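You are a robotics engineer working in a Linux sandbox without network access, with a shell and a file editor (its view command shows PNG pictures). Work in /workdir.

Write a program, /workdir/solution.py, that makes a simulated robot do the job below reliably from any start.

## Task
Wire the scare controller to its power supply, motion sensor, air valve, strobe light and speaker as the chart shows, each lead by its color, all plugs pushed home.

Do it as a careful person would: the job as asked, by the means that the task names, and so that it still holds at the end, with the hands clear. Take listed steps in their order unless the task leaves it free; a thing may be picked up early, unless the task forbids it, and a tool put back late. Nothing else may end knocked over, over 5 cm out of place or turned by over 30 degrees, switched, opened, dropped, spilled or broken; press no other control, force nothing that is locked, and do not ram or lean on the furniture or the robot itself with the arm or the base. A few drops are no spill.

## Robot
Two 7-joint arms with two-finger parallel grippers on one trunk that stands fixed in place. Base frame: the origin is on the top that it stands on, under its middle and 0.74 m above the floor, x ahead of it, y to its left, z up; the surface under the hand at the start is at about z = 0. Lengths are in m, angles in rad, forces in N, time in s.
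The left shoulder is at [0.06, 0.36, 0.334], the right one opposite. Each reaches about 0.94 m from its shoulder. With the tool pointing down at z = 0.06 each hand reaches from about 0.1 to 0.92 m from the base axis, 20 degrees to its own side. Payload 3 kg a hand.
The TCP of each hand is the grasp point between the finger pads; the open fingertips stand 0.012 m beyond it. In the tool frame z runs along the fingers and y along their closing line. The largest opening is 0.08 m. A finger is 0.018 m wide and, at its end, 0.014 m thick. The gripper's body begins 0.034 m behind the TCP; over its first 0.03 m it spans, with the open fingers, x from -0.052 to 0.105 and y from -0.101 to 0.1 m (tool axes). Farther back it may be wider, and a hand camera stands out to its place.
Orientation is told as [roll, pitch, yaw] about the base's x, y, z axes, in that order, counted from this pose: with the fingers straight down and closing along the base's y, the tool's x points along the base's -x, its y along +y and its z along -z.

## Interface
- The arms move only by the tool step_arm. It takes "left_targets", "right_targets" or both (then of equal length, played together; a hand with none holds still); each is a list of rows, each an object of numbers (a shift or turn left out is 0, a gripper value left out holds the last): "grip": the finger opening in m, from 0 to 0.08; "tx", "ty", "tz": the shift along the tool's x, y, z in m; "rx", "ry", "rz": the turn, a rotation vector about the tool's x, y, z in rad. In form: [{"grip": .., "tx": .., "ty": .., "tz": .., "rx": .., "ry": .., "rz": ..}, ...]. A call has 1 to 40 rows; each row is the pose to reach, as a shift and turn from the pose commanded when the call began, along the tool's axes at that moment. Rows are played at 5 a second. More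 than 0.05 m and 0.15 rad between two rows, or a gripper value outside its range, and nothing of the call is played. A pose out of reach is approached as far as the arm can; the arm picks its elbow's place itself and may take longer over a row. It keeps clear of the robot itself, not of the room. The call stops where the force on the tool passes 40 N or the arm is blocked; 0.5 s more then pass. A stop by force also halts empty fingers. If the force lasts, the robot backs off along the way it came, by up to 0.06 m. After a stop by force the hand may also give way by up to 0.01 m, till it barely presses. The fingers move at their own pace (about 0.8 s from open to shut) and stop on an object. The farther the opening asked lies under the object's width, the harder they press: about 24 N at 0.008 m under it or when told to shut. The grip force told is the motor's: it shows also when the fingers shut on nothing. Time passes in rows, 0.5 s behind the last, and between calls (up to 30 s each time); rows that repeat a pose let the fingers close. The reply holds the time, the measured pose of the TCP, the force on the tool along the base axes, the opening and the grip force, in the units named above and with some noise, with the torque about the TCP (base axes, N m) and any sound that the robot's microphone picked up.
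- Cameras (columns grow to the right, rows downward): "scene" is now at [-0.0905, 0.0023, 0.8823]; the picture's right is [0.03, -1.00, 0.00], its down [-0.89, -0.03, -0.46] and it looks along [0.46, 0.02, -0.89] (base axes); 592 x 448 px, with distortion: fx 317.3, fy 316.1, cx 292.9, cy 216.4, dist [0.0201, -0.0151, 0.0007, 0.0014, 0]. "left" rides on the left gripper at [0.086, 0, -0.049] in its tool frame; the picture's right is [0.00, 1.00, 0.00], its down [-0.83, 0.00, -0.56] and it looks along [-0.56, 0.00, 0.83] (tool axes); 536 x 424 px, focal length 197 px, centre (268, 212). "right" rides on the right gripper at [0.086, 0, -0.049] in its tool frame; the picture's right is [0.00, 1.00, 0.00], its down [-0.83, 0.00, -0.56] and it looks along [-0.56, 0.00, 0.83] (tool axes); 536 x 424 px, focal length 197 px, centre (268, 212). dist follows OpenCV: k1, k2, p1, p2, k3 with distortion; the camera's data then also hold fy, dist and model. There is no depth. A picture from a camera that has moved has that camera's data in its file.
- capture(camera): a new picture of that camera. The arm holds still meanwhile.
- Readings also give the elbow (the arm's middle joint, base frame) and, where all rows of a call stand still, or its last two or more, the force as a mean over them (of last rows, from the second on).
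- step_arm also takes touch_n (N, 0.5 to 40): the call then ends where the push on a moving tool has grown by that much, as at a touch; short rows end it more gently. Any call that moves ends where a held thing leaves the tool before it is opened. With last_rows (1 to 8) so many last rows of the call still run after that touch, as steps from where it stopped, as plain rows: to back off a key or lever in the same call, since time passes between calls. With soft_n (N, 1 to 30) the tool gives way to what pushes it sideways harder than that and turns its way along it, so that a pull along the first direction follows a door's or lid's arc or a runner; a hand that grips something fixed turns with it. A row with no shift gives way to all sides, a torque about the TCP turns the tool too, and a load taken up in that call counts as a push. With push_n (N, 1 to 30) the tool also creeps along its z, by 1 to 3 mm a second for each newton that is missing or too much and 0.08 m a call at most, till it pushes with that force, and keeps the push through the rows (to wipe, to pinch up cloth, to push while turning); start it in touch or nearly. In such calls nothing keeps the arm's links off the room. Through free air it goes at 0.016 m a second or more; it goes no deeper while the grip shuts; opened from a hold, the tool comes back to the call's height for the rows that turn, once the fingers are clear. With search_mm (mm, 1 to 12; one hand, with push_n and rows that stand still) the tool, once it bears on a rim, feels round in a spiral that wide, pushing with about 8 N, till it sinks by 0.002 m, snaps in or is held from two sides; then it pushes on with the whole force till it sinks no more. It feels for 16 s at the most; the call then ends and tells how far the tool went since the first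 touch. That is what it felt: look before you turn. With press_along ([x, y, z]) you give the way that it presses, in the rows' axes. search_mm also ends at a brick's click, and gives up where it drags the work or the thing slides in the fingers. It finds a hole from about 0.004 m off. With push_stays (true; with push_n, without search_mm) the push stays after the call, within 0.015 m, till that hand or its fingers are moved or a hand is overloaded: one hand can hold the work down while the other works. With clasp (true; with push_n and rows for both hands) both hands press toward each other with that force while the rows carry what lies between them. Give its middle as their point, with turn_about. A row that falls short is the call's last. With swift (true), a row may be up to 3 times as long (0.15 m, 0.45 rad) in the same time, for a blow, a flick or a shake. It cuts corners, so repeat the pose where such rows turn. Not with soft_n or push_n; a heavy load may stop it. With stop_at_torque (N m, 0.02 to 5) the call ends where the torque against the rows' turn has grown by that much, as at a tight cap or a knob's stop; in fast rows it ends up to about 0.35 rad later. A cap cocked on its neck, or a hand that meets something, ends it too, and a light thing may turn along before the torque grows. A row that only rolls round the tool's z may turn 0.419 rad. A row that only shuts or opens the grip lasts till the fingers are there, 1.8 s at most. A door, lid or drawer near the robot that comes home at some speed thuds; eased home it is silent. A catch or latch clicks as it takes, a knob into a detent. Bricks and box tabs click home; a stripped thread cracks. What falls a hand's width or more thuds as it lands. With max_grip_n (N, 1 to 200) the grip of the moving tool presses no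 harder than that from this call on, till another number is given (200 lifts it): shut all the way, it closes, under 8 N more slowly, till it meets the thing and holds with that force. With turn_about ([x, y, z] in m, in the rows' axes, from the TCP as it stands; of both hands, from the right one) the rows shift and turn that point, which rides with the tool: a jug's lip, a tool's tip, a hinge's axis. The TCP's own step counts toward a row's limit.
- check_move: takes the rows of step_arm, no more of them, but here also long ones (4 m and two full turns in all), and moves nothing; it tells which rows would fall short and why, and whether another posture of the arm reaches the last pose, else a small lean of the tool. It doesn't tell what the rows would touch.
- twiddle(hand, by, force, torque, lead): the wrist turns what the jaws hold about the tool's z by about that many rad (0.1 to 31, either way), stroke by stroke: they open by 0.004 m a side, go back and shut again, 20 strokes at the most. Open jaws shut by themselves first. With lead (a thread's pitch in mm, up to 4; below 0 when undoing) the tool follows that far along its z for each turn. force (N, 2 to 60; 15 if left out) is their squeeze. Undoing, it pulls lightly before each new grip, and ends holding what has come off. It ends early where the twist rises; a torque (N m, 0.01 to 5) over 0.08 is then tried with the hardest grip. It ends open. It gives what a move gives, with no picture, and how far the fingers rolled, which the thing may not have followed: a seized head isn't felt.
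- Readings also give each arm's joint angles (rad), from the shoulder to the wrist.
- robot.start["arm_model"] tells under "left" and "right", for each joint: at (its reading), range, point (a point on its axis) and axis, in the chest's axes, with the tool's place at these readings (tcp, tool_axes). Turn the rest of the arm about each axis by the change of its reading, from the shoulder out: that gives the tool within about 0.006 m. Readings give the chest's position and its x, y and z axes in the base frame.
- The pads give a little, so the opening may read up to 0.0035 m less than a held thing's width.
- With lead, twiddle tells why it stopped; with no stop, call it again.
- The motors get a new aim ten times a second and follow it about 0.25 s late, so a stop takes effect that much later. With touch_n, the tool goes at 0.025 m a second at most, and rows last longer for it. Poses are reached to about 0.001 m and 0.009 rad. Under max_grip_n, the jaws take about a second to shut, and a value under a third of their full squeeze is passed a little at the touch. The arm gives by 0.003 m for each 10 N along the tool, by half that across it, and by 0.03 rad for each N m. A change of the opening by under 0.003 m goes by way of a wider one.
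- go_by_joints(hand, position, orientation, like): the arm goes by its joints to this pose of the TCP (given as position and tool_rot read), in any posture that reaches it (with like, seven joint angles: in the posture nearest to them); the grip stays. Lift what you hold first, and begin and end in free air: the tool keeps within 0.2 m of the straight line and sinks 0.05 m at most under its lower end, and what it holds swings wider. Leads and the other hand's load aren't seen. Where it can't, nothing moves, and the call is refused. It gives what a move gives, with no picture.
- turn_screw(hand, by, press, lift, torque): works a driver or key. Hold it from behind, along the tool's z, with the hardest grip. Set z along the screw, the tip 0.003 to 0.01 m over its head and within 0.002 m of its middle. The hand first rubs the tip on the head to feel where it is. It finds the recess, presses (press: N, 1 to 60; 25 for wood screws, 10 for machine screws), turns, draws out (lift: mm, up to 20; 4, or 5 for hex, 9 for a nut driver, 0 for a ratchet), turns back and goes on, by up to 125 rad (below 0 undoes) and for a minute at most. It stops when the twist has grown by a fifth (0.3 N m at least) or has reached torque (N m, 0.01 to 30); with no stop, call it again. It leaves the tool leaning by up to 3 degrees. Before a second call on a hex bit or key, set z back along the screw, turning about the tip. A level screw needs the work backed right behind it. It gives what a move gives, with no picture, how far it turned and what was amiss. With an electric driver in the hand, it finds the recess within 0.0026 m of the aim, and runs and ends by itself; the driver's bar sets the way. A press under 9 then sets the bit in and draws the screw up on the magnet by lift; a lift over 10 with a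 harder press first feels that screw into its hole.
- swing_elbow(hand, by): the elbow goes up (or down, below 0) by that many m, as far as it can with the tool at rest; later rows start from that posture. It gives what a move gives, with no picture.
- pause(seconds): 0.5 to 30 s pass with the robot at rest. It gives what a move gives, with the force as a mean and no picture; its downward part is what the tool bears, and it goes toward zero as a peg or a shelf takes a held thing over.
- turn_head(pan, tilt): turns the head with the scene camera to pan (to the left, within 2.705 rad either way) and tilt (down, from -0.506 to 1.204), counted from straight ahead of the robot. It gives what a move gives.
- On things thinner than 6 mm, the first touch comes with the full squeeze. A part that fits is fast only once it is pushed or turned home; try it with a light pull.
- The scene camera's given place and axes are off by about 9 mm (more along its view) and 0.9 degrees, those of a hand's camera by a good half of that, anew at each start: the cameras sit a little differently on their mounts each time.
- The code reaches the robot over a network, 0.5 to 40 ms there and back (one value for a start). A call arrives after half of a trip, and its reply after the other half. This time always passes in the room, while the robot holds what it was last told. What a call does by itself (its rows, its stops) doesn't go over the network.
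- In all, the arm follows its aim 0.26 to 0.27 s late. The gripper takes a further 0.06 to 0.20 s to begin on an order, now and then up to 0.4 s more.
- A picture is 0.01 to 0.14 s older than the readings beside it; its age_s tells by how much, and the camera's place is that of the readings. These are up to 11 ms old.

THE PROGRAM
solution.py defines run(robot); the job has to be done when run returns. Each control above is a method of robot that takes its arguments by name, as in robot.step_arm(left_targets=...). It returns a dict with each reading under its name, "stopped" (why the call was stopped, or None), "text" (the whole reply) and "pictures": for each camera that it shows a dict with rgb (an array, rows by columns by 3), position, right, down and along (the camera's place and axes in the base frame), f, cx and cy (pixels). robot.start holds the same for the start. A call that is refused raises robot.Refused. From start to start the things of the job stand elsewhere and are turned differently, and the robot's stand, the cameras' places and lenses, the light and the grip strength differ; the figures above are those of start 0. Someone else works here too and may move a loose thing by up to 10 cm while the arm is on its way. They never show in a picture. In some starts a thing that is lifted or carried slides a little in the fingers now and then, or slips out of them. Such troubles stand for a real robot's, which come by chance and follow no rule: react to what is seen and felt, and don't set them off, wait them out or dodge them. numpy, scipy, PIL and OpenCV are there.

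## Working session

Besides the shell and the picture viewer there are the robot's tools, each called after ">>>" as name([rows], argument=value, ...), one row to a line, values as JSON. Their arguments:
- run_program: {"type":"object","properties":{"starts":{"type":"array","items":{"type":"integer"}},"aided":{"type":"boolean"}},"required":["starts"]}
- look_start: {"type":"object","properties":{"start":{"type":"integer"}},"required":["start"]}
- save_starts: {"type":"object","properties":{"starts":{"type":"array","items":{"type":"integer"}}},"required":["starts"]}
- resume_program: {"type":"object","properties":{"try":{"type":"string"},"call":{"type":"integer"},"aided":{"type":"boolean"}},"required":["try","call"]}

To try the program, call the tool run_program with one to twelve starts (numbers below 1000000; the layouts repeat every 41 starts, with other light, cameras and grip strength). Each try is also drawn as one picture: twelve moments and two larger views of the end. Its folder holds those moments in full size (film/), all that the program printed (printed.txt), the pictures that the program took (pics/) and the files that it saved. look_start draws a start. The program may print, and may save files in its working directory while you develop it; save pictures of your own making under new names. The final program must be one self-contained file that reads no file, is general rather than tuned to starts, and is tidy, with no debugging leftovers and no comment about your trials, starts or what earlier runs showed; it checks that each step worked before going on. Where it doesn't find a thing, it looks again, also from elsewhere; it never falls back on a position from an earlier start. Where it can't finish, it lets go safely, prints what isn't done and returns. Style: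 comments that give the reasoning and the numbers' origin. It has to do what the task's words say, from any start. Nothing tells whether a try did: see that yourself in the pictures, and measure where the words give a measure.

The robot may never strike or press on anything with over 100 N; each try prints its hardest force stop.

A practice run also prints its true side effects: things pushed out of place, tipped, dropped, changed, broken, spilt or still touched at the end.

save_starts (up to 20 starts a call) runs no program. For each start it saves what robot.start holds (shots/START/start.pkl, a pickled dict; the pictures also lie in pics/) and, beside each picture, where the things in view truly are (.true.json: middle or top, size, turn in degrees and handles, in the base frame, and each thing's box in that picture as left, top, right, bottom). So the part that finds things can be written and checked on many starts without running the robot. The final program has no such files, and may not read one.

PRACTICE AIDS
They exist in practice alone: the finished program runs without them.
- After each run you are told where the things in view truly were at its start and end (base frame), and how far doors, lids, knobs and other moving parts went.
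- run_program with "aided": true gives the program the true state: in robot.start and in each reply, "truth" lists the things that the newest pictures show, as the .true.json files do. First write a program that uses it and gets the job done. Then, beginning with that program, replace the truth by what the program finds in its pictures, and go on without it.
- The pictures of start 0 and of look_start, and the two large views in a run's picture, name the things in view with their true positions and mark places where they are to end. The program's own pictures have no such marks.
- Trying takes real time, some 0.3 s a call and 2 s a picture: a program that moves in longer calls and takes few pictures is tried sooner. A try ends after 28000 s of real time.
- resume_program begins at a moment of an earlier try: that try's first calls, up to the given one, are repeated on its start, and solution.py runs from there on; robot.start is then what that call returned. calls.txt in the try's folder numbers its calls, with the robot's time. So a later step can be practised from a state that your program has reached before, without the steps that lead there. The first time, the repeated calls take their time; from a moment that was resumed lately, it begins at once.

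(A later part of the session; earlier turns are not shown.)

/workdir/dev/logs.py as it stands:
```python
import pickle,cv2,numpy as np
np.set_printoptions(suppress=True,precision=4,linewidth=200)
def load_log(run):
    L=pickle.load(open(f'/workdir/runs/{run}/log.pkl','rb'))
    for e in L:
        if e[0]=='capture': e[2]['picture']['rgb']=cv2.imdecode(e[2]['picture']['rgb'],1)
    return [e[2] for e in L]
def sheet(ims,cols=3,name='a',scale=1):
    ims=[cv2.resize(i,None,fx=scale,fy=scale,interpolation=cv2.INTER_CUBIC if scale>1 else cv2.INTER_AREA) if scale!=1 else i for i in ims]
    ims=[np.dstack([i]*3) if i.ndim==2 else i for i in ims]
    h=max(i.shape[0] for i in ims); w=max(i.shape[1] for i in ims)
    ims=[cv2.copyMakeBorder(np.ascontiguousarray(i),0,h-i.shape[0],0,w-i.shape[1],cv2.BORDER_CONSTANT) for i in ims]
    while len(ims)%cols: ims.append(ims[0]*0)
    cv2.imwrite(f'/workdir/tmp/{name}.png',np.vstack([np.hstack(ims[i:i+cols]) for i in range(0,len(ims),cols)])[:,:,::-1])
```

```bash
cd /workdir/dev; cat p6_plan.py
```

```text
# ---------------------------------------------------------------- planning
LEAN = 0.26          # lifts the hand's front over the devices, and keeps its camera off the bench
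CARRY_Z = 0.105      # the hand and a held plug pass over the devices
STAND_OFF = 0.020    # from a plug's body to the device before the push: the longer pins are 14 mm
ACROSS, REVERSED, ALONG, CABLE = "across", "reversed", "along", "cable"
HELD_WIDTH = {ACROSS: (0.0110, 0.0156), REVERSED: (0.0110, 0.0156), ALONG: (0.022, 0.035),
              CABLE: (-1.0, 0.0055)}


@functools.lru_cache(None)
def hand_outline(opening):
    """Points on the hand's underside, in tool axes."""
    inner = opening / 2

    def patch(xs, ys, z):
        return [(x, side * y, z) for x in xs for y in ys for side in (1, -1)]

    return np.array(
        patch((-0.009, 0.0, 0.009), inner + np.array([0.0, 0.007, 0.014]), 0.012)    # fingertips
        + patch((-0.009, 0.009), [inner + 0.016], -0.008)
        + patch((-0.011, 0.011), [inner + 0.022], -0.02)
        + patch((-0.018, 0.018), np.linspace(0.0, 0.101, 11), -0.034)                # palm
        + patch((-0.032, 0.032), np.linspace(0.0, 0.104, 5), -0.06)
        + patch([-0.052], (0.0, 0.02), -0.045)                                       # its nose
        + patch(np.linspace(0.03, 0.104, 7), (0.0, 0.012, 0.024), -0.036))           # camera


class Obstacles:
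    """Boxes that stand on the bench, each turned about the vertical."""

    def __init__(self, board, filled, plugs):
        self.boxes = []
        for box in FIXTURES:
            self.add(board.origin, board.yaw, box)
        for socket in filled:            # with the stiff first piece of its cable
            self.add(board.socket(socket), board.yaw, ((-0.05, 0.0), (-0.008, 0.008), (0, 0.0495)))
        for side in (1, -1):             # the arms' bases, with the room that they are given
            self.add(shoulder(side), 0.0, ((-0.2, 0.095), (-0.095, 0.095), (0, 0.4)))
        self.add(np.zeros(3), 0.0, ((-0.2, 0.06), (-0.055, 0.055), (0, 1.0)))        # the mast
        for plug in plugs:
            top = plug.centre[2] + 0.008
            self.add(plug.centre, plug.yaw, ((-0.016, 0.016), (-0.0078, 0.0078), (0, top)))
            self.add(plug.centre, plug.yaw, ((-0.028, 0.028), (-0.003, 0.003), (0, top - 0.005)))
        self.boxes = np.array(self.boxes)

    def add(self, origin, yaw, box):
        middle = origin + turn_z(yaw) @ np.mean(box, axis=1)
        self.boxes.append([*middle[:2], np.cos(yaw), np.sin(yaw), *np.ptp(box[:2], axis=1) / 2, box[2][1]])

    def gap(self, pose, opening):
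        """The least room between the hand and any of them; below 0 they touch."""
        points = pose[:3] + hand_outline(opening) @ tool_axes(pose).T
        x, y, cos, sin, half_x, half_y, top = self.boxes.T[:, :, None]
        dx, dy = points[:, 0] - x, points[:, 1] - y
        return np.maximum.reduce([abs(dx * cos + dy * sin) - half_x,
                                  abs(dy * cos - dx * sin) - half_y, points[:, 2] - top]).min()


@dataclasses.dataclass
class Grasp:
    """One way to take a plug, or its cable.

    ACROSS takes the body by its sides with the pin ahead: only so can it be plugged in.  The
    hand is 0.2 m long in the way it closes, so next to the board or in a crowd that doesn't
    fit; then the plug is first laid elsewhere, taken REVERSED, ALONG its body or by its CABLE.
    """
    hand: Hand
    kind: str
    turn: float                          # from the plug's heading to the tool's
    lean: float
    opening: float
    low: float = 0.0015                  # from the plug's underside up to the fingertips
    aside: float = 0.0                   # shifts the fingers across the plug
    cost: float = 0.0

    def pose(self, plug, near):
        """The pose in which the fingers shut; near is a yaw that settles the whole turns."""
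        yaw = near + wrap(plug.yaw + self.turn - near)
        pose = make_pose(plug.place([0.0, self.aside, 0.0]), yaw, self.lean)
        if self.kind == ALONG:           # the fingertips pass just over the pin and the sleeve
            back = 0.0157
        else:
            radius = 0.002 if self.kind == CABLE else PLUG_HALF_WIDTH
            back = 0.012 + (self.low - radius + 0.009 * np.sin(self.lean)) / np.cos(self.lean)
        return shifted(pose, -back * tool_axes(pose)[:, 2])


@dataclasses.dataclass
class Step:
    """Take the thing (a plug, or a spot on its cable); then plug it in, or lay it down."""
    cost: float
    grasp: Grasp
    thing: Plug
    yaw: float                           # of the tool as it takes hold
    socket: int
    place: np.ndarray = None             # the tool's pose for laying it down
    roll: float = 0.0                    # of the tool at the socket


def socket_pose(board, socket, held, gap, roll):
    """The tool's pose with the held plug (given in tool axes) level and gap short of home."""
    lean = np.clip(np.arctan2(held.axes[2, 0], -held.axes[0, 0]), 0.05, 0.5)
    pose = make_pose(board.socket(socket), board.yaw, lean, roll)
    pin = tool_axes(pose) @ held.place([PLUG_HALF_LENGTH + 0.006, 0.0, 0.0])
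    return shifted(pose, (0.006 - gap) * heading(board.yaw) - pin)


def in_tool_axes(plug, pose):
    axes = tool_axes(pose)
    return Plug(plug.colour, (plug.centre - pose[:3]) @ axes, axes.T @ plug.axes)


class Planner:
    """Chooses the next step for one plug, given the bench as it lies."""

    def __init__(self, job, bench, plug, socket):
        self.job, self.board, self.bench, self.plug, self.socket = job, job.board, bench, plug, socket
        self.loose = [p for plugs in bench.plugs.values() for p in plugs if p is not plug]
        self.obstacles = Obstacles(self.board, job.filled, self.loose)
        left, right = job.wiring[plug.colour]
        self.side = 1 if socket == left else -1
        self.mate = right if socket == left else left
        # The lead's far end: the other socket, the other plug, or out of sight.
        self.anchored = self.mate in job.filled
        self.far_end = next((p.centre for p in self.loose if p.colour == plug.colour), None)
        if self.anchored:
            self.far_end = self.board.socket(self.mate) - 0.04 * heading(self.board.yaw)
        self.ways_in = {(hand, lean): roll for hand in job.hands for lean in (LEAN, 0.17, 0.35, 0.09)
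                        if (roll := self.roll_at_socket(hand, lean)) is not None}

    def roll_at_socket(self, hand, lean):
        """The least roll about the pin with which this hand reaches the socket, or None."""
        flat = Plug(None, [0.0, 0.0, PLUG_HALF_WIDTH], np.eye(3))
        held = in_tool_axes(flat, Grasp(hand, ACROSS, 0.0, lean, 0.0).pose(flat, 0.0))
        for roll in -hand.side * np.arange(0.0, 0.25, 0.04):
            poses = [socket_pose(self.board, self.socket, held, gap, roll) for gap in (0, STAND_OFF)]
            if all(hand.reaches(p) and self.obstacles.gap(p, 0.024) > 0.002 for p in poses):
                return roll
        return None

    def mishaps(self, *key):
        return self.job.mishaps[(self.socket, *key)]

    def holds(self, grasp, thing, margin=0.0):
        """The tool's poses (they differ by whole turns) in which this grasp is clear to make."""
        # A cable lies easiest if its plug is turned to the board from its own side.
        poses = [grasp.pose(thing, self.side * np.pi / 2 + turns) for turns in (0, -self.side * 2 * np.pi)]
        poses = [pose for pose in poses if grasp.hand.reaches(pose, margin)
                 and grasp.hand.reaches(at_height(pose, CARRY_Z), margin)]
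        least = margin + (0.0 if grasp.kind == ALONG else 0.0015)
        return poses if poses and self.obstacles.gap(poses[0], grasp.opening) > least else []

    def in_the_way(self, grasp, thing):
        """How much cable (0 to 1) lies where the fingers come down and close."""
        pose = grasp.pose(thing, 0.0)
        inner = {ALONG: 0.014, CABLE: 0.0}.get(grasp.kind, 0.0105)
        across = np.arange(inner, grasp.opening / 2 + 0.016, 0.002)
        points = np.array([(x, side * y, 0.012) for x in np.arange(-0.01, 0.011, 0.002)
                           for y in across for side in (1, -1)])
        own = thing.colour if grasp.kind in (ALONG, CABLE) else None
        return min(1.0, 8 * self.bench.cables(pose[:3] + points @ tool_axes(pose).T, own).mean())

    def rate(self, grasp, thing):
        """The grasp's steps without their sequel, with what speaks against them as cost."""
        poses = self.holds(grasp, thing)
        if not poses:
            return []
        # Fingertips 4.5 mm up pass over a lying cable, but hold less of the plug.
        high = grasp.kind == ALONG or grasp.low > 0.004
        cost = (grasp.cost + (0.4 if high else 2.0) * self.in_the_way(grasp, thing)
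                + 0.3 * (self.obstacles.gap(poses[0], grasp.opening) < 0.003)
                + 0.1 * (grasp.hand is not self.job.hand) + 0.5 * (grasp.hand.span(poses[0]) < 0.3)
                + 0.5 * self.mishaps(grasp.kind) + 0.5 * self.mishaps(grasp.kind, grasp.hand))
        if grasp.kind != CABLE and thing.covered > 0.05:
            cost += 2.0
        return [Step(cost, grasp, thing, pose[3], self.socket) for pose in poses]

    @staticmethod
    def by_the_sides(hand, kind, lean):
        turn = 0.0 if kind == ACROSS else np.pi
        return [Grasp(hand, kind, turn, lean, opening, low, aside,
                      abs(lean - LEAN) + 0.12 * (low > 0.002) + 0.06 * (opening < 0.025) + 20 * abs(aside))
                for opening, aside in ((0.028, 0.0), (0.022, 0.0), (0.024, 0.002), (0.024, -0.002))
                for low in (0.0015, 0.0045)]

    def plug_in(self):
        """The best step that takes the plug straight to its socket, or None."""
        steps = []
        for (hand, lean), roll in self.ways_in.items():
            for grasp in self.by_the_sides(hand, ACROSS, lean):
                for step in self.rate(grasp, self.plug):
                    step.roll = roll
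                    step.cost += abs(roll) + 0.6 * (self.side * step.yaw < -np.pi / 2)
                    steps.append(step)
        return min(steps, key=lambda step: step.cost, default=None)

    def ready(self, centre, yaw):
        """Whether a plug that lay there could be taken to its socket, with room to spare."""
        plug = Plug(None, centre, turn_z(yaw))
        return any(self.holds(Grasp(hand, ACROSS, 0.0, lean, 0.034), plug, 0.008)
                   for hand, lean in self.ways_in if lean == LEAN or (hand, LEAN) not in self.ways_in)

    def spots(self, trailing):
        """(cost, centre, yaw) of places to lay the plug down, the cheapest first."""
        plug = self.plug
        grid = np.mgrid[-0.34:-0.09:0.015, -0.40:0.35:0.015].reshape(2, -1).T
        centres = self.board.to_base(np.c_[grid, np.full(len(grid), PLUG_HALF_WIDTH)])
        shift = (centres - plug.centre)[:, :2]
        distance = np.linalg.norm(shift, axis=1)
        if trailing:                     # a dragged plug ends up pointing back the way it came
            yaws = np.arctan2(-shift[:, 1], -shift[:, 0])[:, None]
            cost = np.where(distance < 0.06, 9.0, 0.0)[:, None]
        else:
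            turns = np.linspace(-0.9, 0.9, 7)
            yaws = np.tile(plug.yaw + turns, (len(centres), 1))
            cost = 0.35 * abs(turns) + np.where(distance < 0.03, 9.0, 0.0)[:, None]
        cost = cost + 2.0 * distance[:, None]
        if self.far_end is not None:
            span = np.linalg.norm((centres - self.far_end)[:, :2], axis=1)
            pushed = np.linalg.norm((plug.centre - self.far_end)[:2]) - span
            taut = self.anchored & (span > CABLE_LENGTH[plug.colour] - 0.07)
            cost += (2.0 * np.maximum(pushed - 0.03, 0) * (not self.anchored) + 9.0 * taut)[:, None]
        along = np.stack([np.cos(yaws), np.sin(yaws), 0 * yaws], axis=-1)
        aside = np.cross([0.0, 0.0, 1.0], along)
        under = [self.bench.cables(centres[:, None] + x * along + y * aside, plug.colour)
                 for x in (-0.024, -0.012, 0.0, 0.012, 0.024) for y in np.arange(-0.028, 0.029, 0.004)]
        cost += 5.0 * np.mean(under, axis=0)
        for other in self.loose:
            cost += 9.0 * (np.linalg.norm(centres - other.centre, axis=1) < 0.04)[:, None]
        for flat in np.argsort(cost, axis=None):
            at = np.unravel_index(flat, cost.shape)
            if cost[at] > 5.0:
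                return
            centre, yaw = centres[at[0]], yaws[at]
            # Let go, the springy cable turns the plug part of the way back to where it would
            # point by itself; a lead bends over some 0.25 m when its end is moved sideways.
            free = yaw if trailing else plug.yaw + np.arctan((centre - plug.centre) @ plug.axes[:, 1] / 0.25)
            back = 0.6 * wrap(free - yaw)
            if all(self.ready(centre, yaw + turn) for turn in (min(back, 0) - 0.15, max(back, 0) + 0.15)):
                yield cost[at], centre, yaw

    def first_holds(self):
        """The best step, still without its place, of each sort of grasp."""
        steps, plug = [], self.plug
        for hand in self.job.hands:
            sorts = [self.by_the_sides(hand, kind, lean) for kind in (ACROSS, REVERSED) for lean in (LEAN, 0.09)]
            sorts += [[Grasp(hand, ALONG, turn, lean, 0.040, aside=aside, cost=0.3 + 0.2 * lean + 20 * abs(aside))
                       for lean in (0.09, 0.25, 0.33, 0.40) for aside in (0.0, 0.002, -0.002)]
                      for turn in (np.pi / 2, -np.pi / 2)]
            for grasps in sorts if plug.match else []:
                rated = [step for grasp in grasps for step in self.rate(grasp, plug)]
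                steps += [(step, 0.0) for step in sorted(rated, key=lambda step: step.cost)[:1]]
        course = self.bench.trace(plug.colour, plug.place([-0.025, 0.0, 0.0]), self.far_end)
        length = 0.025 + np.r_[0, np.cumsum(np.linalg.norm(np.diff(course, axis=0), axis=1))]
        own = self.bench.maps[plug.colour][self.bench.cell(course)]
        rated = []
        for i in range(6, len(course) - 6, 3):
            # Behind a plug in its socket the cable hangs in the air for about 0.1 m.
            if own[i - 3:i + 4].min() < 0.15 or (self.anchored and length[-1] - length[i] < 0.11):
                continue
            dx, dy, _ = course[i - 5] - course[i + 5]
            spot = Plug(plug.colour, [*course[i, :2], 0.002], turn_z(np.arctan2(dy, dx)))
            for hand, turn in itertools.product(self.job.hands, (0.0, np.pi)):
                grasp = Grasp(hand, CABLE, turn, 0.0, 0.02, 0.0005, cost=0.8 + 3.0 * length[i])
                rated += [(step, length[i]) for step in self.rate(grasp, spot)]
        return steps + sorted(rated, key=lambda pair: pair[0].cost)[:12]

    def lay_elsewhere(self):
        """The best step that brings the plug to where it can be taken to its socket, or None."""
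        spots = {trailing: list(itertools.islice(self.spots(trailing), 60)) for trailing in (False, True)}
        best = None
        for step, behind in self.first_holds():
            for cost, centre, yaw in spots[behind > 0.075]:
                if best and step.cost + cost >= best.cost:
                    break
                height = [0.0, 0.0, PLUG_HALF_WIDTH - 0.002] if behind else 0.0
                laid = Plug(None, centre - behind * heading(yaw) - height, turn_z(yaw))
                place = step.grasp.pose(laid, step.yaw)
                spare = CABLE_LENGTH[self.plug.colour] - behind - 0.05
                if behind and self.anchored and np.linalg.norm(laid.centre - self.far_end) > spare:
                    continue
                if step.grasp.hand.reaches(place, 0.02) and self.obstacles.gap(place, step.grasp.opening) > 0.003:
                    best = dataclasses.replace(step, cost=step.cost + cost, place=place)
                    break
        return best

    def best_step(self):
        """Plug it in if that is easy; each move that it has had makes the choice less choosy."""
        direct = self.plug_in() if self.plug.match else None
        if direct and direct.cost < 0.8 + 0.4 * self.mishaps("moved"):
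            return direct
        moved = self.lay_elsewhere()
        if moved:
            moved.cost += 0.8 + 0.3 * self.mishaps("moved")
        return min(filter(None, (direct, moved)), key=lambda step: step.cost, default=None)
```

```bash
cd /workdir/dev; cat p7_job.py harness.py lib.py
```

```text
# ---------------------------------------------------------------- the job
DOWNWARD = -0.594    # at this lean the hand's camera looks straight down


class Job:
    def __init__(self, robot):
        self.robot, self.reading = robot, robot.start
        self.hands = [Hand(self, "left", 1), Hand(self, "right", -1)]
        self.hand = None                 # the one at work; the other waits up at its side
        self.board = self.wiring = self.colour = None
        self.filled = set()              # the sockets whose plugs have snapped in
        self.mishaps = collections.Counter()

    # ---- getting about
    def over_board(self, x, y, z, yaw=0.0, lean=0.0):
        return make_pose(self.board.to_base([x, y, z]), self.board.yaw + yaw, lean)

    def park(self, hand):
        if hand.pose[1] * hand.side < 0.0:
            hand.travel(make_pose([0.42, 0.06 * hand.side, 0.30]))
        hand.travel(make_pose([0.50, 0.33 * hand.side, 0.55]))

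    def use(self, hand):
        """Only one arm at a time is over the bench, mostly on the other's side: there it has
        room to lean and turn, while close to its own base it has not."""
        if hand is not self.hand:
            if self.hand:
                self.park(self.hand)
            self.hand = hand
            hand.travel(make_pose([0.42, 0.06 * hand.side, 0.30]))

    def look_from(self, pose, hold=2):
        self.hand.try_move(pose, grip=0.08, hold=hold)
        return self.hand.look()

    # ---- learning the place
    def find_board(self):
        for hand in self.hands:
            self.park(hand)
        self.board = rough_board(View(self.robot.start["pictures"]["scene"]))
        for pan in (0.0, 0.4, -0.4):
            if self.board is None:
                self.reading = self.robot.turn_head(pan=pan, tilt=1.05)
                self.board = rough_board(View(self.robot.capture(camera="scene")["pictures"]["scene"]))
        if self.board is None:
            raise Trouble("the controller is not in sight")

    def calibrate(self):
        """Measure the board and each hand camera's true mount on the empty sockets.  A mount's
        shift shows only when the hand turns, hence the slanted views."""
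        sightings = []

        def sight(pose, rough=False):
            view = self.look_from(pose, hold=3)
            sockets = sight_sockets(view, self.board, rough)
            if len(sockets) >= 3:
                sightings.append((self.hand.name, view.picture, sockets))
                self.board, mounts, miss = adjust(self.board, sightings)
                dbg("sockets", list(sockets), self.board.origin, self.board.yaw, mounts[self.hand.name] * 1000, miss)
                for hand in self.hands:
                    hand.mount = mounts[hand.name]
            return len(sockets) >= 3

        for hand in self.hands:
            self.use(hand)
            side = -hand.side
            self.read_wiring()
            if not any(sight(self.over_board(x, y, 0.15, 0.0, 0.2), rough=True)
                       for x, y in ((-0.05, 0.0), (-0.02, 0.02), (-0.08, -0.02))):
                raise Trouble("the controller's sockets are not in sight")
            views = [(-0.03, 0.04 * side, 0.115, -0.7 * side, 0.35), (-0.10, 0.0, 0.11, 0.0, -0.2),
                     (-0.03, -0.04 * side, 0.115, 0.7 * side, 0.35),
                     (-0.04, 0.21 * side - 0.03, 0.11, 0.0, 0.3)]
            if sum(sight(self.over_board(*view)) for view in views) < 3:
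                raise Trouble("too few sockets were seen to measure the board")
        if self.wiring is None:
            raise Trouble("the chart could not be read")

    def read_wiring(self):
        for x, y in ((0.0, 0.0), (0.02, -0.04), (0.02, 0.04), (-0.03, 0.0)):
            if self.wiring is None:
                self.wiring = read_chart(self.look_from(self.over_board(x, y, 0.24, 0.0, 0.7), 0), self.board)

    def survey(self):
        """Two views from 0.3 m straight above cover the bench; a mishap shifts them a little."""
        nudge = 0.03 * np.sin(2.0 * self.mishaps["look"])
        poses = [self.over_board(-0.03 - abs(nudge), y + nudge, 0.22, 0.0, DOWNWARD) for y in (0.13, -0.22)]
        for pose in poses:
            pose[1] = self.hand.side * max(self.hand.side * pose[1], -0.22)      # within reach
        poses.sort(key=lambda pose: abs(pose[1] - self.hand.pose[1]))
        self.hand.travel(poses[0])
        return Bench([self.look_from(pose) for pose in poses], self.board)

    # ---- choosing
    def loose_ends(self, bench, colour):
        """(plug, socket) for the lead's free ends: the left plug goes to the left socket."""
        sockets = [s for s in self.wiring[colour] if s not in self.filled]
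        plugs = sorted(bench.plugs[colour], key=lambda plug: -plug.match)[:len(sockets)]
        if len(plugs) == len(sockets):
            return list(zip(sorted(plugs, key=lambda plug: -plug.centre[1]), sockets))
        # A plug is hidden.  It is taken to lie where its cable goes out of sight.
        if plugs:
            start = plugs[0].place([-0.025, 0.0, 0.0])
        elif len(sockets) == 1:
            start = self.board.socket(sum(self.wiring[colour]) - sockets[0]) - 0.03 * heading(self.board.yaw)
        else:
            start = self.board.to_base(GRID.reshape(-1, 3)[bench.maps[colour].argmax()])
        course = bench.trace(colour, start)
        if len(course) < 20:
            return []
        dx, dy, _ = course[-1] - course[-10]
        hidden = Plug(colour, course[-1], turn_z(np.arctan2(dy, dx))).changed([0.025, 0, 0, 0, 0, 0])
        return list(zip(sorted(plugs + [hidden], key=lambda plug: -plug.centre[1]), sockets))

    def fate_of_mate(self, mate, plug, socket):
        """What speaks against plugging this end first: a stiff cable pushes its other plug away."""
        entry = self.board.socket(socket) - 0.04 * heading(self.board.yaw)
        pushed = np.linalg.norm(mate.centre - plug.centre) - np.linalg.norm(mate.centre - entry) - 0.10
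        ends_at = mate.centre + pushed * mate.axes[:, 0]
        return 3.0 * max(pushed, 0.0) + 1.5 * (abs(ends_at[1]) > 0.36)

    def choose(self, bench):
        ends = {colour: self.loose_ends(bench, colour) for colour, sockets in self.wiring.items()
                if not self.filled.issuperset(sockets)}

        def depth(plug):
            return -self.board.from_base(plug.centre)[0]

        # One lead is finished before the next; the one nearest the board goes first, while
        # no plugs stand out of the sockets above it.
        def urgency(colour):
            return (self.mishaps[colour] // 4, colour != self.colour,
                    min((depth(plug) for plug, _ in ends[colour]), default=1.0))

        for colour in sorted(ends, key=urgency):
            steps = []
            for plug, socket in ends[colour]:
                step = Planner(self, bench, plug, socket).best_step()
                if step:
                    step.cost += sum(self.fate_of_mate(mate, plug, socket)
                                     for mate, _ in ends[colour] if mate is not plug)
                    steps.append(step)
                dbg("option", colour, socket, plug.centre, round(np.degrees(plug.yaw)), "m%.2f c%.2f" % (plug.match, plug.covered), step and (round(step.cost, 2), step.grasp.kind, step.grasp.hand.name, step.place))
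            if steps:
                self.colour = colour
                return min(steps, key=lambda step: step.cost)
        return None

    # ---- handling
    def aim(self, step, views):
        """The thing to be taken, as the close views show it."""
        thing = step.thing
        if step.grasp.kind == CABLE:
            across = np.arange(-0.008, 0.0081, 0.0005)
            points = np.stack(np.meshgrid(np.arange(-0.006, 0.0061, 0.002), across, [0.0], indexing="ij"), -1)
            own = views[-1].sample(views[-1].shares[thing.colour], thing.place(points[:, :, 0])).mean(axis=0)
            if own.max() < 0.5:
                raise Trouble("the cable is not where it was")
            return thing.changed([0.0, np.average(across, weights=own ** 2), 0.0, 0.0, 0.0, 0.0])
        # One view can't tell height from distance; two, from different heights, can.
        spread = (0.003, 0.003, 0.002, 0.2, 0.1, 0.1) if len(views) > 1 else LYING
        plug = fit_plug(views, Plug(thing.colour, [*thing.centre[:2], 0.0075], turn_z(thing.yaw)), spread)
        dbg("aim", len(views), plug.centre, np.degrees([plug.yaw, np.arcsin(plug.axes[2, 0])]), "m%.2f c%.2f" % (plug.match, plug.covered), truth_near(plug))
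        if plug.match < 0.6 or np.linalg.norm(plug.centre - thing.centre) > 0.012:
            raise Trouble("the plug is not where it was")
        plug.centre[2] = max(plug.centre[2], PLUG_HALF_WIDTH)
        return plug

    def take(self, step):
        """Come straight down on the thing, looking twice, and shut.  Gives it in tool axes."""
        hand, grasp, thing = self.hand, step.grasp, step.thing
        pose = grasp.pose(thing, step.yaw)
        views = []
        for height in (0.09, 0.032):
            hand.move(shifted(pose, [0.0, 0.0, height]), grip=grasp.opening, hold=2)
            views.append(hand.look())
            thing = self.aim(step, views)
            pose = grasp.pose(thing, step.yaw)
        hand.move(shifted(pose, [0.0, 0.0, 0.017]))
        if not hand.try_move(pose, step=0.0025, touch_n=4.0) and hand.pose[2] > pose[2] + 0.003:
            raise Trouble("a finger landed on something")
        hand.grip(0.0)
        least, most = HELD_WIDTH[grasp.kind]
        if not least < hand.width < most:
            raise Trouble(f"the fingers shut to {hand.width:.4f} m")
        return in_tool_axes(thing, hand.pose)

    def lay_down(self, step):
        hand = self.hand
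        lifted = shifted(hand.pose, [0.0, 0.0, 0.04])
        above = shifted(step.place, [0.0, 0.0, 0.04])
        hand.move(lifted, above, shifted(step.place, [0.0, 0.0, 0.012]), step=0.025)
        hand.try_move(shifted(step.place, [0.0, 0.0, 0.001]), step=0.003, touch_n=4.0)
        hand.grip(step.grasp.opening)
        self.mishaps[step.socket, "moved"] += 1

    def inspect(self, held):
        """How the plug sits between the fingers now, in tool axes."""
        hand = self.hand
        view, pose = hand.look(), hand.pose
        axes = tool_axes(pose)
        # The pads centre and square the plug; it can only slide and tip between them.
        tip = np.arctan2(held.axes[2, 0], -held.axes[0, 0])
        square = Rotation.from_euler("y", tip).as_matrix() @ DOWN
        guess = Plug(held.colour, pose[:3] + axes @ (held.centre * [1, 0, 1]), axes @ square)
        plug = fit_plug([view], guess, (0.002, 0.0005, 0.003, 0.2, 0.12, 0.02))
        dbg("held", held.centre, np.degrees(tip), "prior", truth_near(guess), "seen", truth_near(plug), "m%.2f" % plug.match)
        # This view from behind is good to 1.5 mm and 4 degrees.  What was seen on the bench is
        # better than that, and stands unless the plug has plainly slipped.
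        pin = [PLUG_HALF_LENGTH + 0.006, 0.0, 0.0]
        slipped = (abs((plug.place(pin) - guess.place(pin)) @ guess.axes[:, 2]) > 0.0022
                   or abs(plug.axes[:, 0] @ guess.axes[:, 2]) > 0.1)
        if slipped and plug.match > 0.7:
            note("slipped")
            guess = plug
        return in_tool_axes(guess, pose)

    def push(self, socket, held, roll):
        """Push the held plug into the socket; tells whether it was heard to snap in."""
        hand, forward = self.hand, heading(self.board.yaw)

        def at(gap):
            return socket_pose(self.board, socket, held, gap, roll)

        def snapped():
            return "snap" in self.reading["text"].split("heard:")[-1] and "heard:" in self.reading["text"]

        # The joints stop a little beyond their aim, so the hand ends 1 mm off, each time in the
        # same way if it goes on in the same direction: it closes in along the pin, in stages.
        hand.move(at_height(at(0.04), 0.09), at(0.04), at(0.03), step=0.02)
        hand.move(at(STAND_OFF))
        # The pin slides in freely; a firm push on the rim would tip the plug in the fingers.
        if hand.try_move(at(0.005), step=0.002, touch_n=5.0):
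            dbg("entered", (at(0.005)[:3] - hand.pose[:3]) * 1000)
            hand.try_move(at(-0.005), step=0.002, touch_n=16.0)
        dbg("pushed", (at(0)[:3] - hand.pose[:3]) * 1000, snapped())
        if snapped():
            return True
        hand.play([hand.pose] * 5, push_n=15.0, search_mm=6.0,
                  press_along=[float(v) for v in forward @ tool_axes(hand.pose)])
        note("searched", (at(0)[:3] - hand.pose[:3]) * 1000, snapped())
        if snapped():
            return True
        hand.try_move(at(STAND_OFF), step=0.005)
        return False

    def plug_in(self, step, held):
        hand, socket = self.hand, step.socket
        # Drawing back along the cable while lifting keeps it slack.
        lifted = at_height(shifted(hand.pose, -0.015 * step.thing.axes[:, 0]), CARRY_Z)
        hand.move(shifted(hand.pose, [0.0, 0.0, 0.02]), lifted, step=0.025)
        for _ in range(2):
            hand.move(self.inspection_pose(socket), step=0.03, hold=1)
            held = self.inspect(held)
            if self.push(socket, held, step.roll):
                self.filled.add(socket)
                hand.grip(0.026)
                return
            hand.move(at_height(hand.pose, CARRY_Z), step=0.025)
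        raise Trouble("the plug did not go in")

    def inspection_pose(self, socket):
        """In front of the socket, tipped so that the held plug shows against the bench."""
        pose = self.over_board(-0.11, SOCKET_Y[socket], CARRY_Z, 0.0, -0.5)
        for _ in range(30):
            if self.hand.reaches(pose, 0.005):
                break
            pose[1] -= 0.01 * np.sign(pose[1])
        return pose

    def let_go(self):
        """Lay down whatever the hand holds, and lift it clear."""
        hand = self.hand
        if hand.width > 0.0005 and hand.read("grasp_force") > 3.0:
            if hand.pose[2] > 0.03:
                pose = hand.pose
                spot = self.board.from_base(pose[:3])
                spot[0] = min(spot[0], -0.13)
                above = make_pose(self.board.to_base(spot), pose[3], LEAN)
                hand.try_move(above, at_height(above, 0.035), step=0.025)
                hand.try_move(at_height(hand.pose, 0.019), step=0.003, touch_n=4.0)
            hand.grip(hand.width + 0.012)
        if hand.pose[2] < CARRY_Z:
            hand.try_move(shifted(hand.pose, [0.0, 0.0, 0.02]), at_height(hand.pose, 0.12), step=0.03)

    def carry_out(self, step):
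        self.use(step.grasp.hand)
        pose = step.grasp.pose(step.thing, step.yaw)
        route = [shifted(pose, [0.0, 0.0, 0.09]), pose]
        if step.place is None:
            held = in_tool_axes(step.thing, pose)
            route += [route[0], self.inspection_pose(step.socket)]
            route += [socket_pose(self.board, step.socket, held, gap, step.roll) for gap in (STAND_OFF, -0.003)]
        else:
            route += [step.place]
        if not self.hand.can_follow(*route):
            self.mishaps[step.socket, step.grasp.kind, self.hand] += 2
            raise Trouble("the arm can't make that move")
        held = self.take(step)
        if step.place is None:
            self.plug_in(step, held)
        else:
            self.lay_down(step)

    def wire(self):
        for _ in range(60):
            if len(self.filled) == len(SOCKETS):
                return
            if enough(self): return  # dbg(
            step = self.choose(self.survey())
            if step is None:
                self.mishaps["look"] += 1
                if self.mishaps["look"] > 5:
                    return
                continue
            note("step", self.reading["clock"], step.thing.colour, step.socket, step.grasp.kind, step.grasp.hand.name, "in" if step.place is None else "move", round(step.cost, 2))
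            dbg(step.grasp, step.yaw, step.roll)
            try:
                self.carry_out(step)
            except Trouble as trouble:
                print(f"{step.thing.colour} lead: {trouble}")
                self.mishaps[step.socket, step.grasp.kind] += 1
                self.mishaps[step.thing.colour] += 1
            self.let_go()


def run(robot):
    job = Job(robot)
    try:
        job.find_board()
        job.calibrate()
        job.wire()
    except (Trouble, robot.Refused) as trouble:
        print(f"Stopped: {trouble}")
    if job.hand:
        job.let_go()
        job.survey()  # dbg(
        job.park(job.hand)
    print("Sockets still empty:", sorted(set(range(10)) - job.filled))


# ---- development harness
import pickle as _pickle, time as _time, traceback as _tb
np.set_printoptions(suppress=True, precision=4, linewidth=220)
LOG = []
_out = open('log.txt', 'w'); _print = print
def dbg(*a): _print(*a, file=_out, flush=True)
def print(*a):
    dbg('>>', *a); NOTES.append('!! ' + ' '.join(map(str, a))[:60])
    if 'lead:' not in str(a[0]): _print(*a)
class _Spy:
    def __init__(s, robot):
        s._r = robot; s.start = robot.start; s.Refused = robot.Refused; s.last = robot.start; s.n = 0; s.checks = 0
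        s.truth = robot.start.get('truth')
        LOG.append(('start', None, dict(robot.start)))
    def __getattr__(s, name):
        f = getattr(s._r, name)
        def call(**kw):
            s.n += 1
            r = f(**kw)
            if name == 'check_move':
                s.checks += 1
                if 'fall short' in r['text'] and VERBOSE > 1: dbg('      check:', r['text'][:260].replace('\n', ' '))
                return r
            if name == 'capture':
                s.truth = r.get('truth')
                p = dict(r['pictures'][kw['camera']])
                LOG.append(('capture', s.n, dict(camera=kw['camera'], picture=p, truth=s.truth, reading={k: v for k, v in s.last.items() if k not in ('pictures', 'arm_model')})))
                if VERBOSE: dbg('    #%d picture %d %s' % (s.n, len(LOG) - 1, kw['camera']))
                return r
            s.last = r
            h = 'left' if 'left_targets' in kw or kw.get('hand') == 'left' else 'right'
            extra = [l for l in r['text'].split('\n') if not l.startswith(('left_', 'right_', 'chest', 'head', 'clock', 'left joint', 'right joint', 'stopped', 'hardest', 'stops so far'))]
            if VERBOSE: dbg('    #%d %s t=%.1f' % (s.n, h[0], r['clock']), r[h + '_position'], r[h + '_tool_rot'], 'F', r[h + '_ft_force'], 'w', r[h + '_gripper_width'], {k: v for k, v in kw.items() if 'targets' not in k and name != 'go_by_joints' and k != 'press_along'} or '', (r['stopped'] or '')[:110], ' '.join(extra)[:230], ('J %s' % r[h + '_joint angles']) if name == 'go_by_joints' else '')
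            return r
        return call
VERBOSE = 1
_run = run
def run(robot):
    global SPY
    SPY = _Spy(robot); t = _time.time()
    try:
        _run(SPY)
    except Exception:
        print(_tb.format_exc())
    finally:
        _print('; '.join(NOTES)[-1500:])
        print('calls', SPY.n, 'checks', SPY.checks, 'real s', round(_time.time() - t), 'clock', SPY.last['clock'])
        for e in LOG:
            if e[0] == 'capture': e[2]['picture']['rgb'] = cv2.imencode('.png', e[2]['picture']['rgb'])[1]
        _pickle.dump(LOG, open('log.pkl', 'wb'))
NOTES = []
def note(*a):
    dbg('==', *a); NOTES.append(' '.join(map(str, a[2:-1] if a[0] == 'step' else a)))
def truth_near(plug):
    T = [t for t in (SPY.truth or []) if t['name'] == plug.colour + ' plug']
    if not T: return ''
    t = min(T, key=lambda t: np.linalg.norm(plug.centre - t['centre']))
    c = plug.place([0.002 * (plug.colour in ('yellow', 'green')), 0, 0])
    return 'ERR %s tilt %s/%.0f yaw %s' % (((c - t['centre']) @ plug.axes * 1000).round(1), t['tilt'], 90 - np.degrees(np.arcsin(plug.axes[2, 0])), t['yaw'])
LIMIT = 700
def enough(job):
    return job.reading['clock'] > LIMIT or sum(n.startswith('!!') for n in NOTES[-12:]) >= 6
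# offline access to a logged run
from logs import *
import re,sys
dbg=note=lambda *a:None
truth_near=lambda p:''
exec(''.join(open(f'/workdir/dev/{f}').read() for f in ('p1_geom.py','p2_board.py','p3_leads.py','p4_bench.py','p5_hand.py','p6_plan.py','p7_job.py')))
WIRING={'black':(0,3),'yellow':(1,2),'green':(4,9),'blue':(5,8),'red':(6,7)}
COL={s:c for c,ss in WIRING.items() for s in ss}
class Run:
    def __init__(s,name):
        s.name=name; s.L=load_log(name); s.txt=open(f'/workdir/runs/{name}/log.txt').read().split('\n')
        sights=[]
        num=lambda t:np.array(t.split(),float)
        s.mount={}; cam='left'
        for l in s.txt:
            m=re.search(r'picture (\d+) (\w+)',l)
            if m: cam=m.group(2)
            if l.startswith('sockets'):
                g=re.findall(r'\[([^\]]*)\]',l); o=num(g[1]); s.mount[cam]=num(g[2])/1000
                s.board=Board(o[0],o[1],float(l.split(']')[2].split()[0]))
        class R:
            start=s.L[0]
            def capture(r,camera): return {'pictures':{camera:r.pic}}
        s.robot=R(); s.job=Job(s.robot); s.job.board=s.board; s.job.wiring=WIRING
        for h in s.job.hands: h.mount=s.mount[h.name]
    def view(s,i):
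        e=s.L[i]; s.job.reading=e['reading']; s.robot.pic=e['picture']; h=s.job.hands[e['camera']=='right']; s.job.hand=h
        return h.look()
    def plugs(s,i,c=None): return [t for t in s.L[i]['truth'] or [] if t['name'].endswith('plug') and (c is None or t['name'].startswith(c))]
    def gaps(s,i):
        out={}
        for t in s.plugs(i):
            c=t['name'].split()[0]
            for k in WIRING[c]:
                d=s.board.socket(k)-t['centre']
                if abs(d[1])<0.007 and abs(d[2])<0.007 and d[0]<0.03: out[k]=0.436+0.002*(c in('yellow','green'))-t['centre'][0]
        return out
    def surveys(s):
        return [i for i,e in enumerate(s.L) if i and 'picture' in e and e['picture']['along'][2]<-0.99 and e['picture']['position'][2]>0.28]
```

```bash
cd /workdir/dev; cat logs.py seat.py; ls ../runs; ls ../runs/012_start0 | head -20; ls ../shots | head -50; df -h /workdir | tail -1
```

```text
import pickle,cv2,numpy as np
np.set_printoptions(suppress=True,precision=4,linewidth=200)
def load_log(run):
    L=pickle.load(open(f'/workdir/runs/{run}/log.pkl','rb'))
    for e in L:
        if e[0]=='capture': e[2]['picture']['rgb']=cv2.imdecode(e[2]['picture']['rgb'],1)
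    return [e[2] for e in L]
def sheet(ims,cols=3,name='a',scale=1):
    ims=[cv2.resize(i,None,fx=scale,fy=scale,interpolation=cv2.INTER_CUBIC if scale>1 else cv2.INTER_AREA) if scale!=1 else i for i in ims]
    ims=[np.dstack([i]*3) if i.ndim==2 else i for i in ims]
    h=max(i.shape[0] for i in ims); w=max(i.shape[1] for i in ims)
    ims=[cv2.copyMakeBorder(np.ascontiguousarray(i),0,h-i.shape[0],0,w-i.shape[1],cv2.BORDER_CONSTANT) for i in ims]
    while len(ims)%cols: ims.append(ims[0]*0)
    cv2.imwrite(f'/workdir/tmp/{name}.png',np.vstack([np.hstack(ims[i:i+cols]) for i in range(0,len(ims),cols)])[:,:,::-1])
# when do plugs sit in sockets, by truth
from logs import *
import sys,re
SY=np.array([0.270, 0.170, 0.088, 0.044, 0.0, -0.044, -0.088, -0.170, -0.263, -0.370])
COL={0:'black',3:'black',1:'yellow',2:'yellow',4:'green',9:'green',5:'blue',8:'blue',6:'red',7:'red'}
for run in sys.argv[1:]:
    L=pickle.load(open(f'/workdir/runs/{run}/log.pkl','rb')); txt=open(f'/workdir/runs/{run}/log.txt').read().split('\n')
    by=float([l for l in txt if l.startswith('sockets')][-1].split('] [')[1].split()[1])
    state={}; print(run,by); step=''
    for l in txt:
        if l.startswith('== step'): step=l
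        m=re.search(r'picture (\d+)',l)
        if not m: continue
        e=L[int(m.group(1))][2]
        for t in e['truth'] or []:
            if t['name'].endswith('plug'):
                c=t['centre']
                for s in range(10):
                    if COL[s]==t['name'].split()[0]:
                        x=c[0]-0.002*(COL[s] in('yellow','green'))
                        if abs(c[1]-by-SY[s])<0.006 and abs(c[2]-0.042)<0.006 and x>0.42:
                            g=round((0.436-x)*1000)
                            if s in state and abs(state[s]-g)>1 or s not in state and g>1: print('   socket',s,'gap',g,'pic',m.group(1),'t',e['reading']['clock'],step)
                            state[s]=g
        for s in list(state):
            T=[t for t in e['truth'] or [] if t['name']==COL[s]+' plug']
            if len(T)==2 and not any(abs(t['centre'][1]-by-SY[s])<0.006 and abs(t['centre'][2]-0.042)<0.006 and t['centre'][0]>0.42 for t in T):
                print('   socket',s,'OUT pic',m.group(1),'t',e['reading']['clock'],step); del state[s]
004_start0
005_start0
006_start0
007_start14
008_start14
009_start16
009_start20
009_start24
009_start3
010_start0
011_start0
011_start20
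011_start5
012_start0
012_start16
012_start20
012_start24
012_start3
012_start5
013_start16
014_start18
015_start18
calls.txt
film.png
log.pkl
log.txt
printed.txt
solution.py
0
1
10
11
12
13
14
15
16
17
18
19
2
20
21
22
23
24
25
26
27
28
29
3
30
31
32
33
34
35
36
37
38
39
4
5
6
7
8
9
/dev/vda        252G  1.9G   80G   3% /
```

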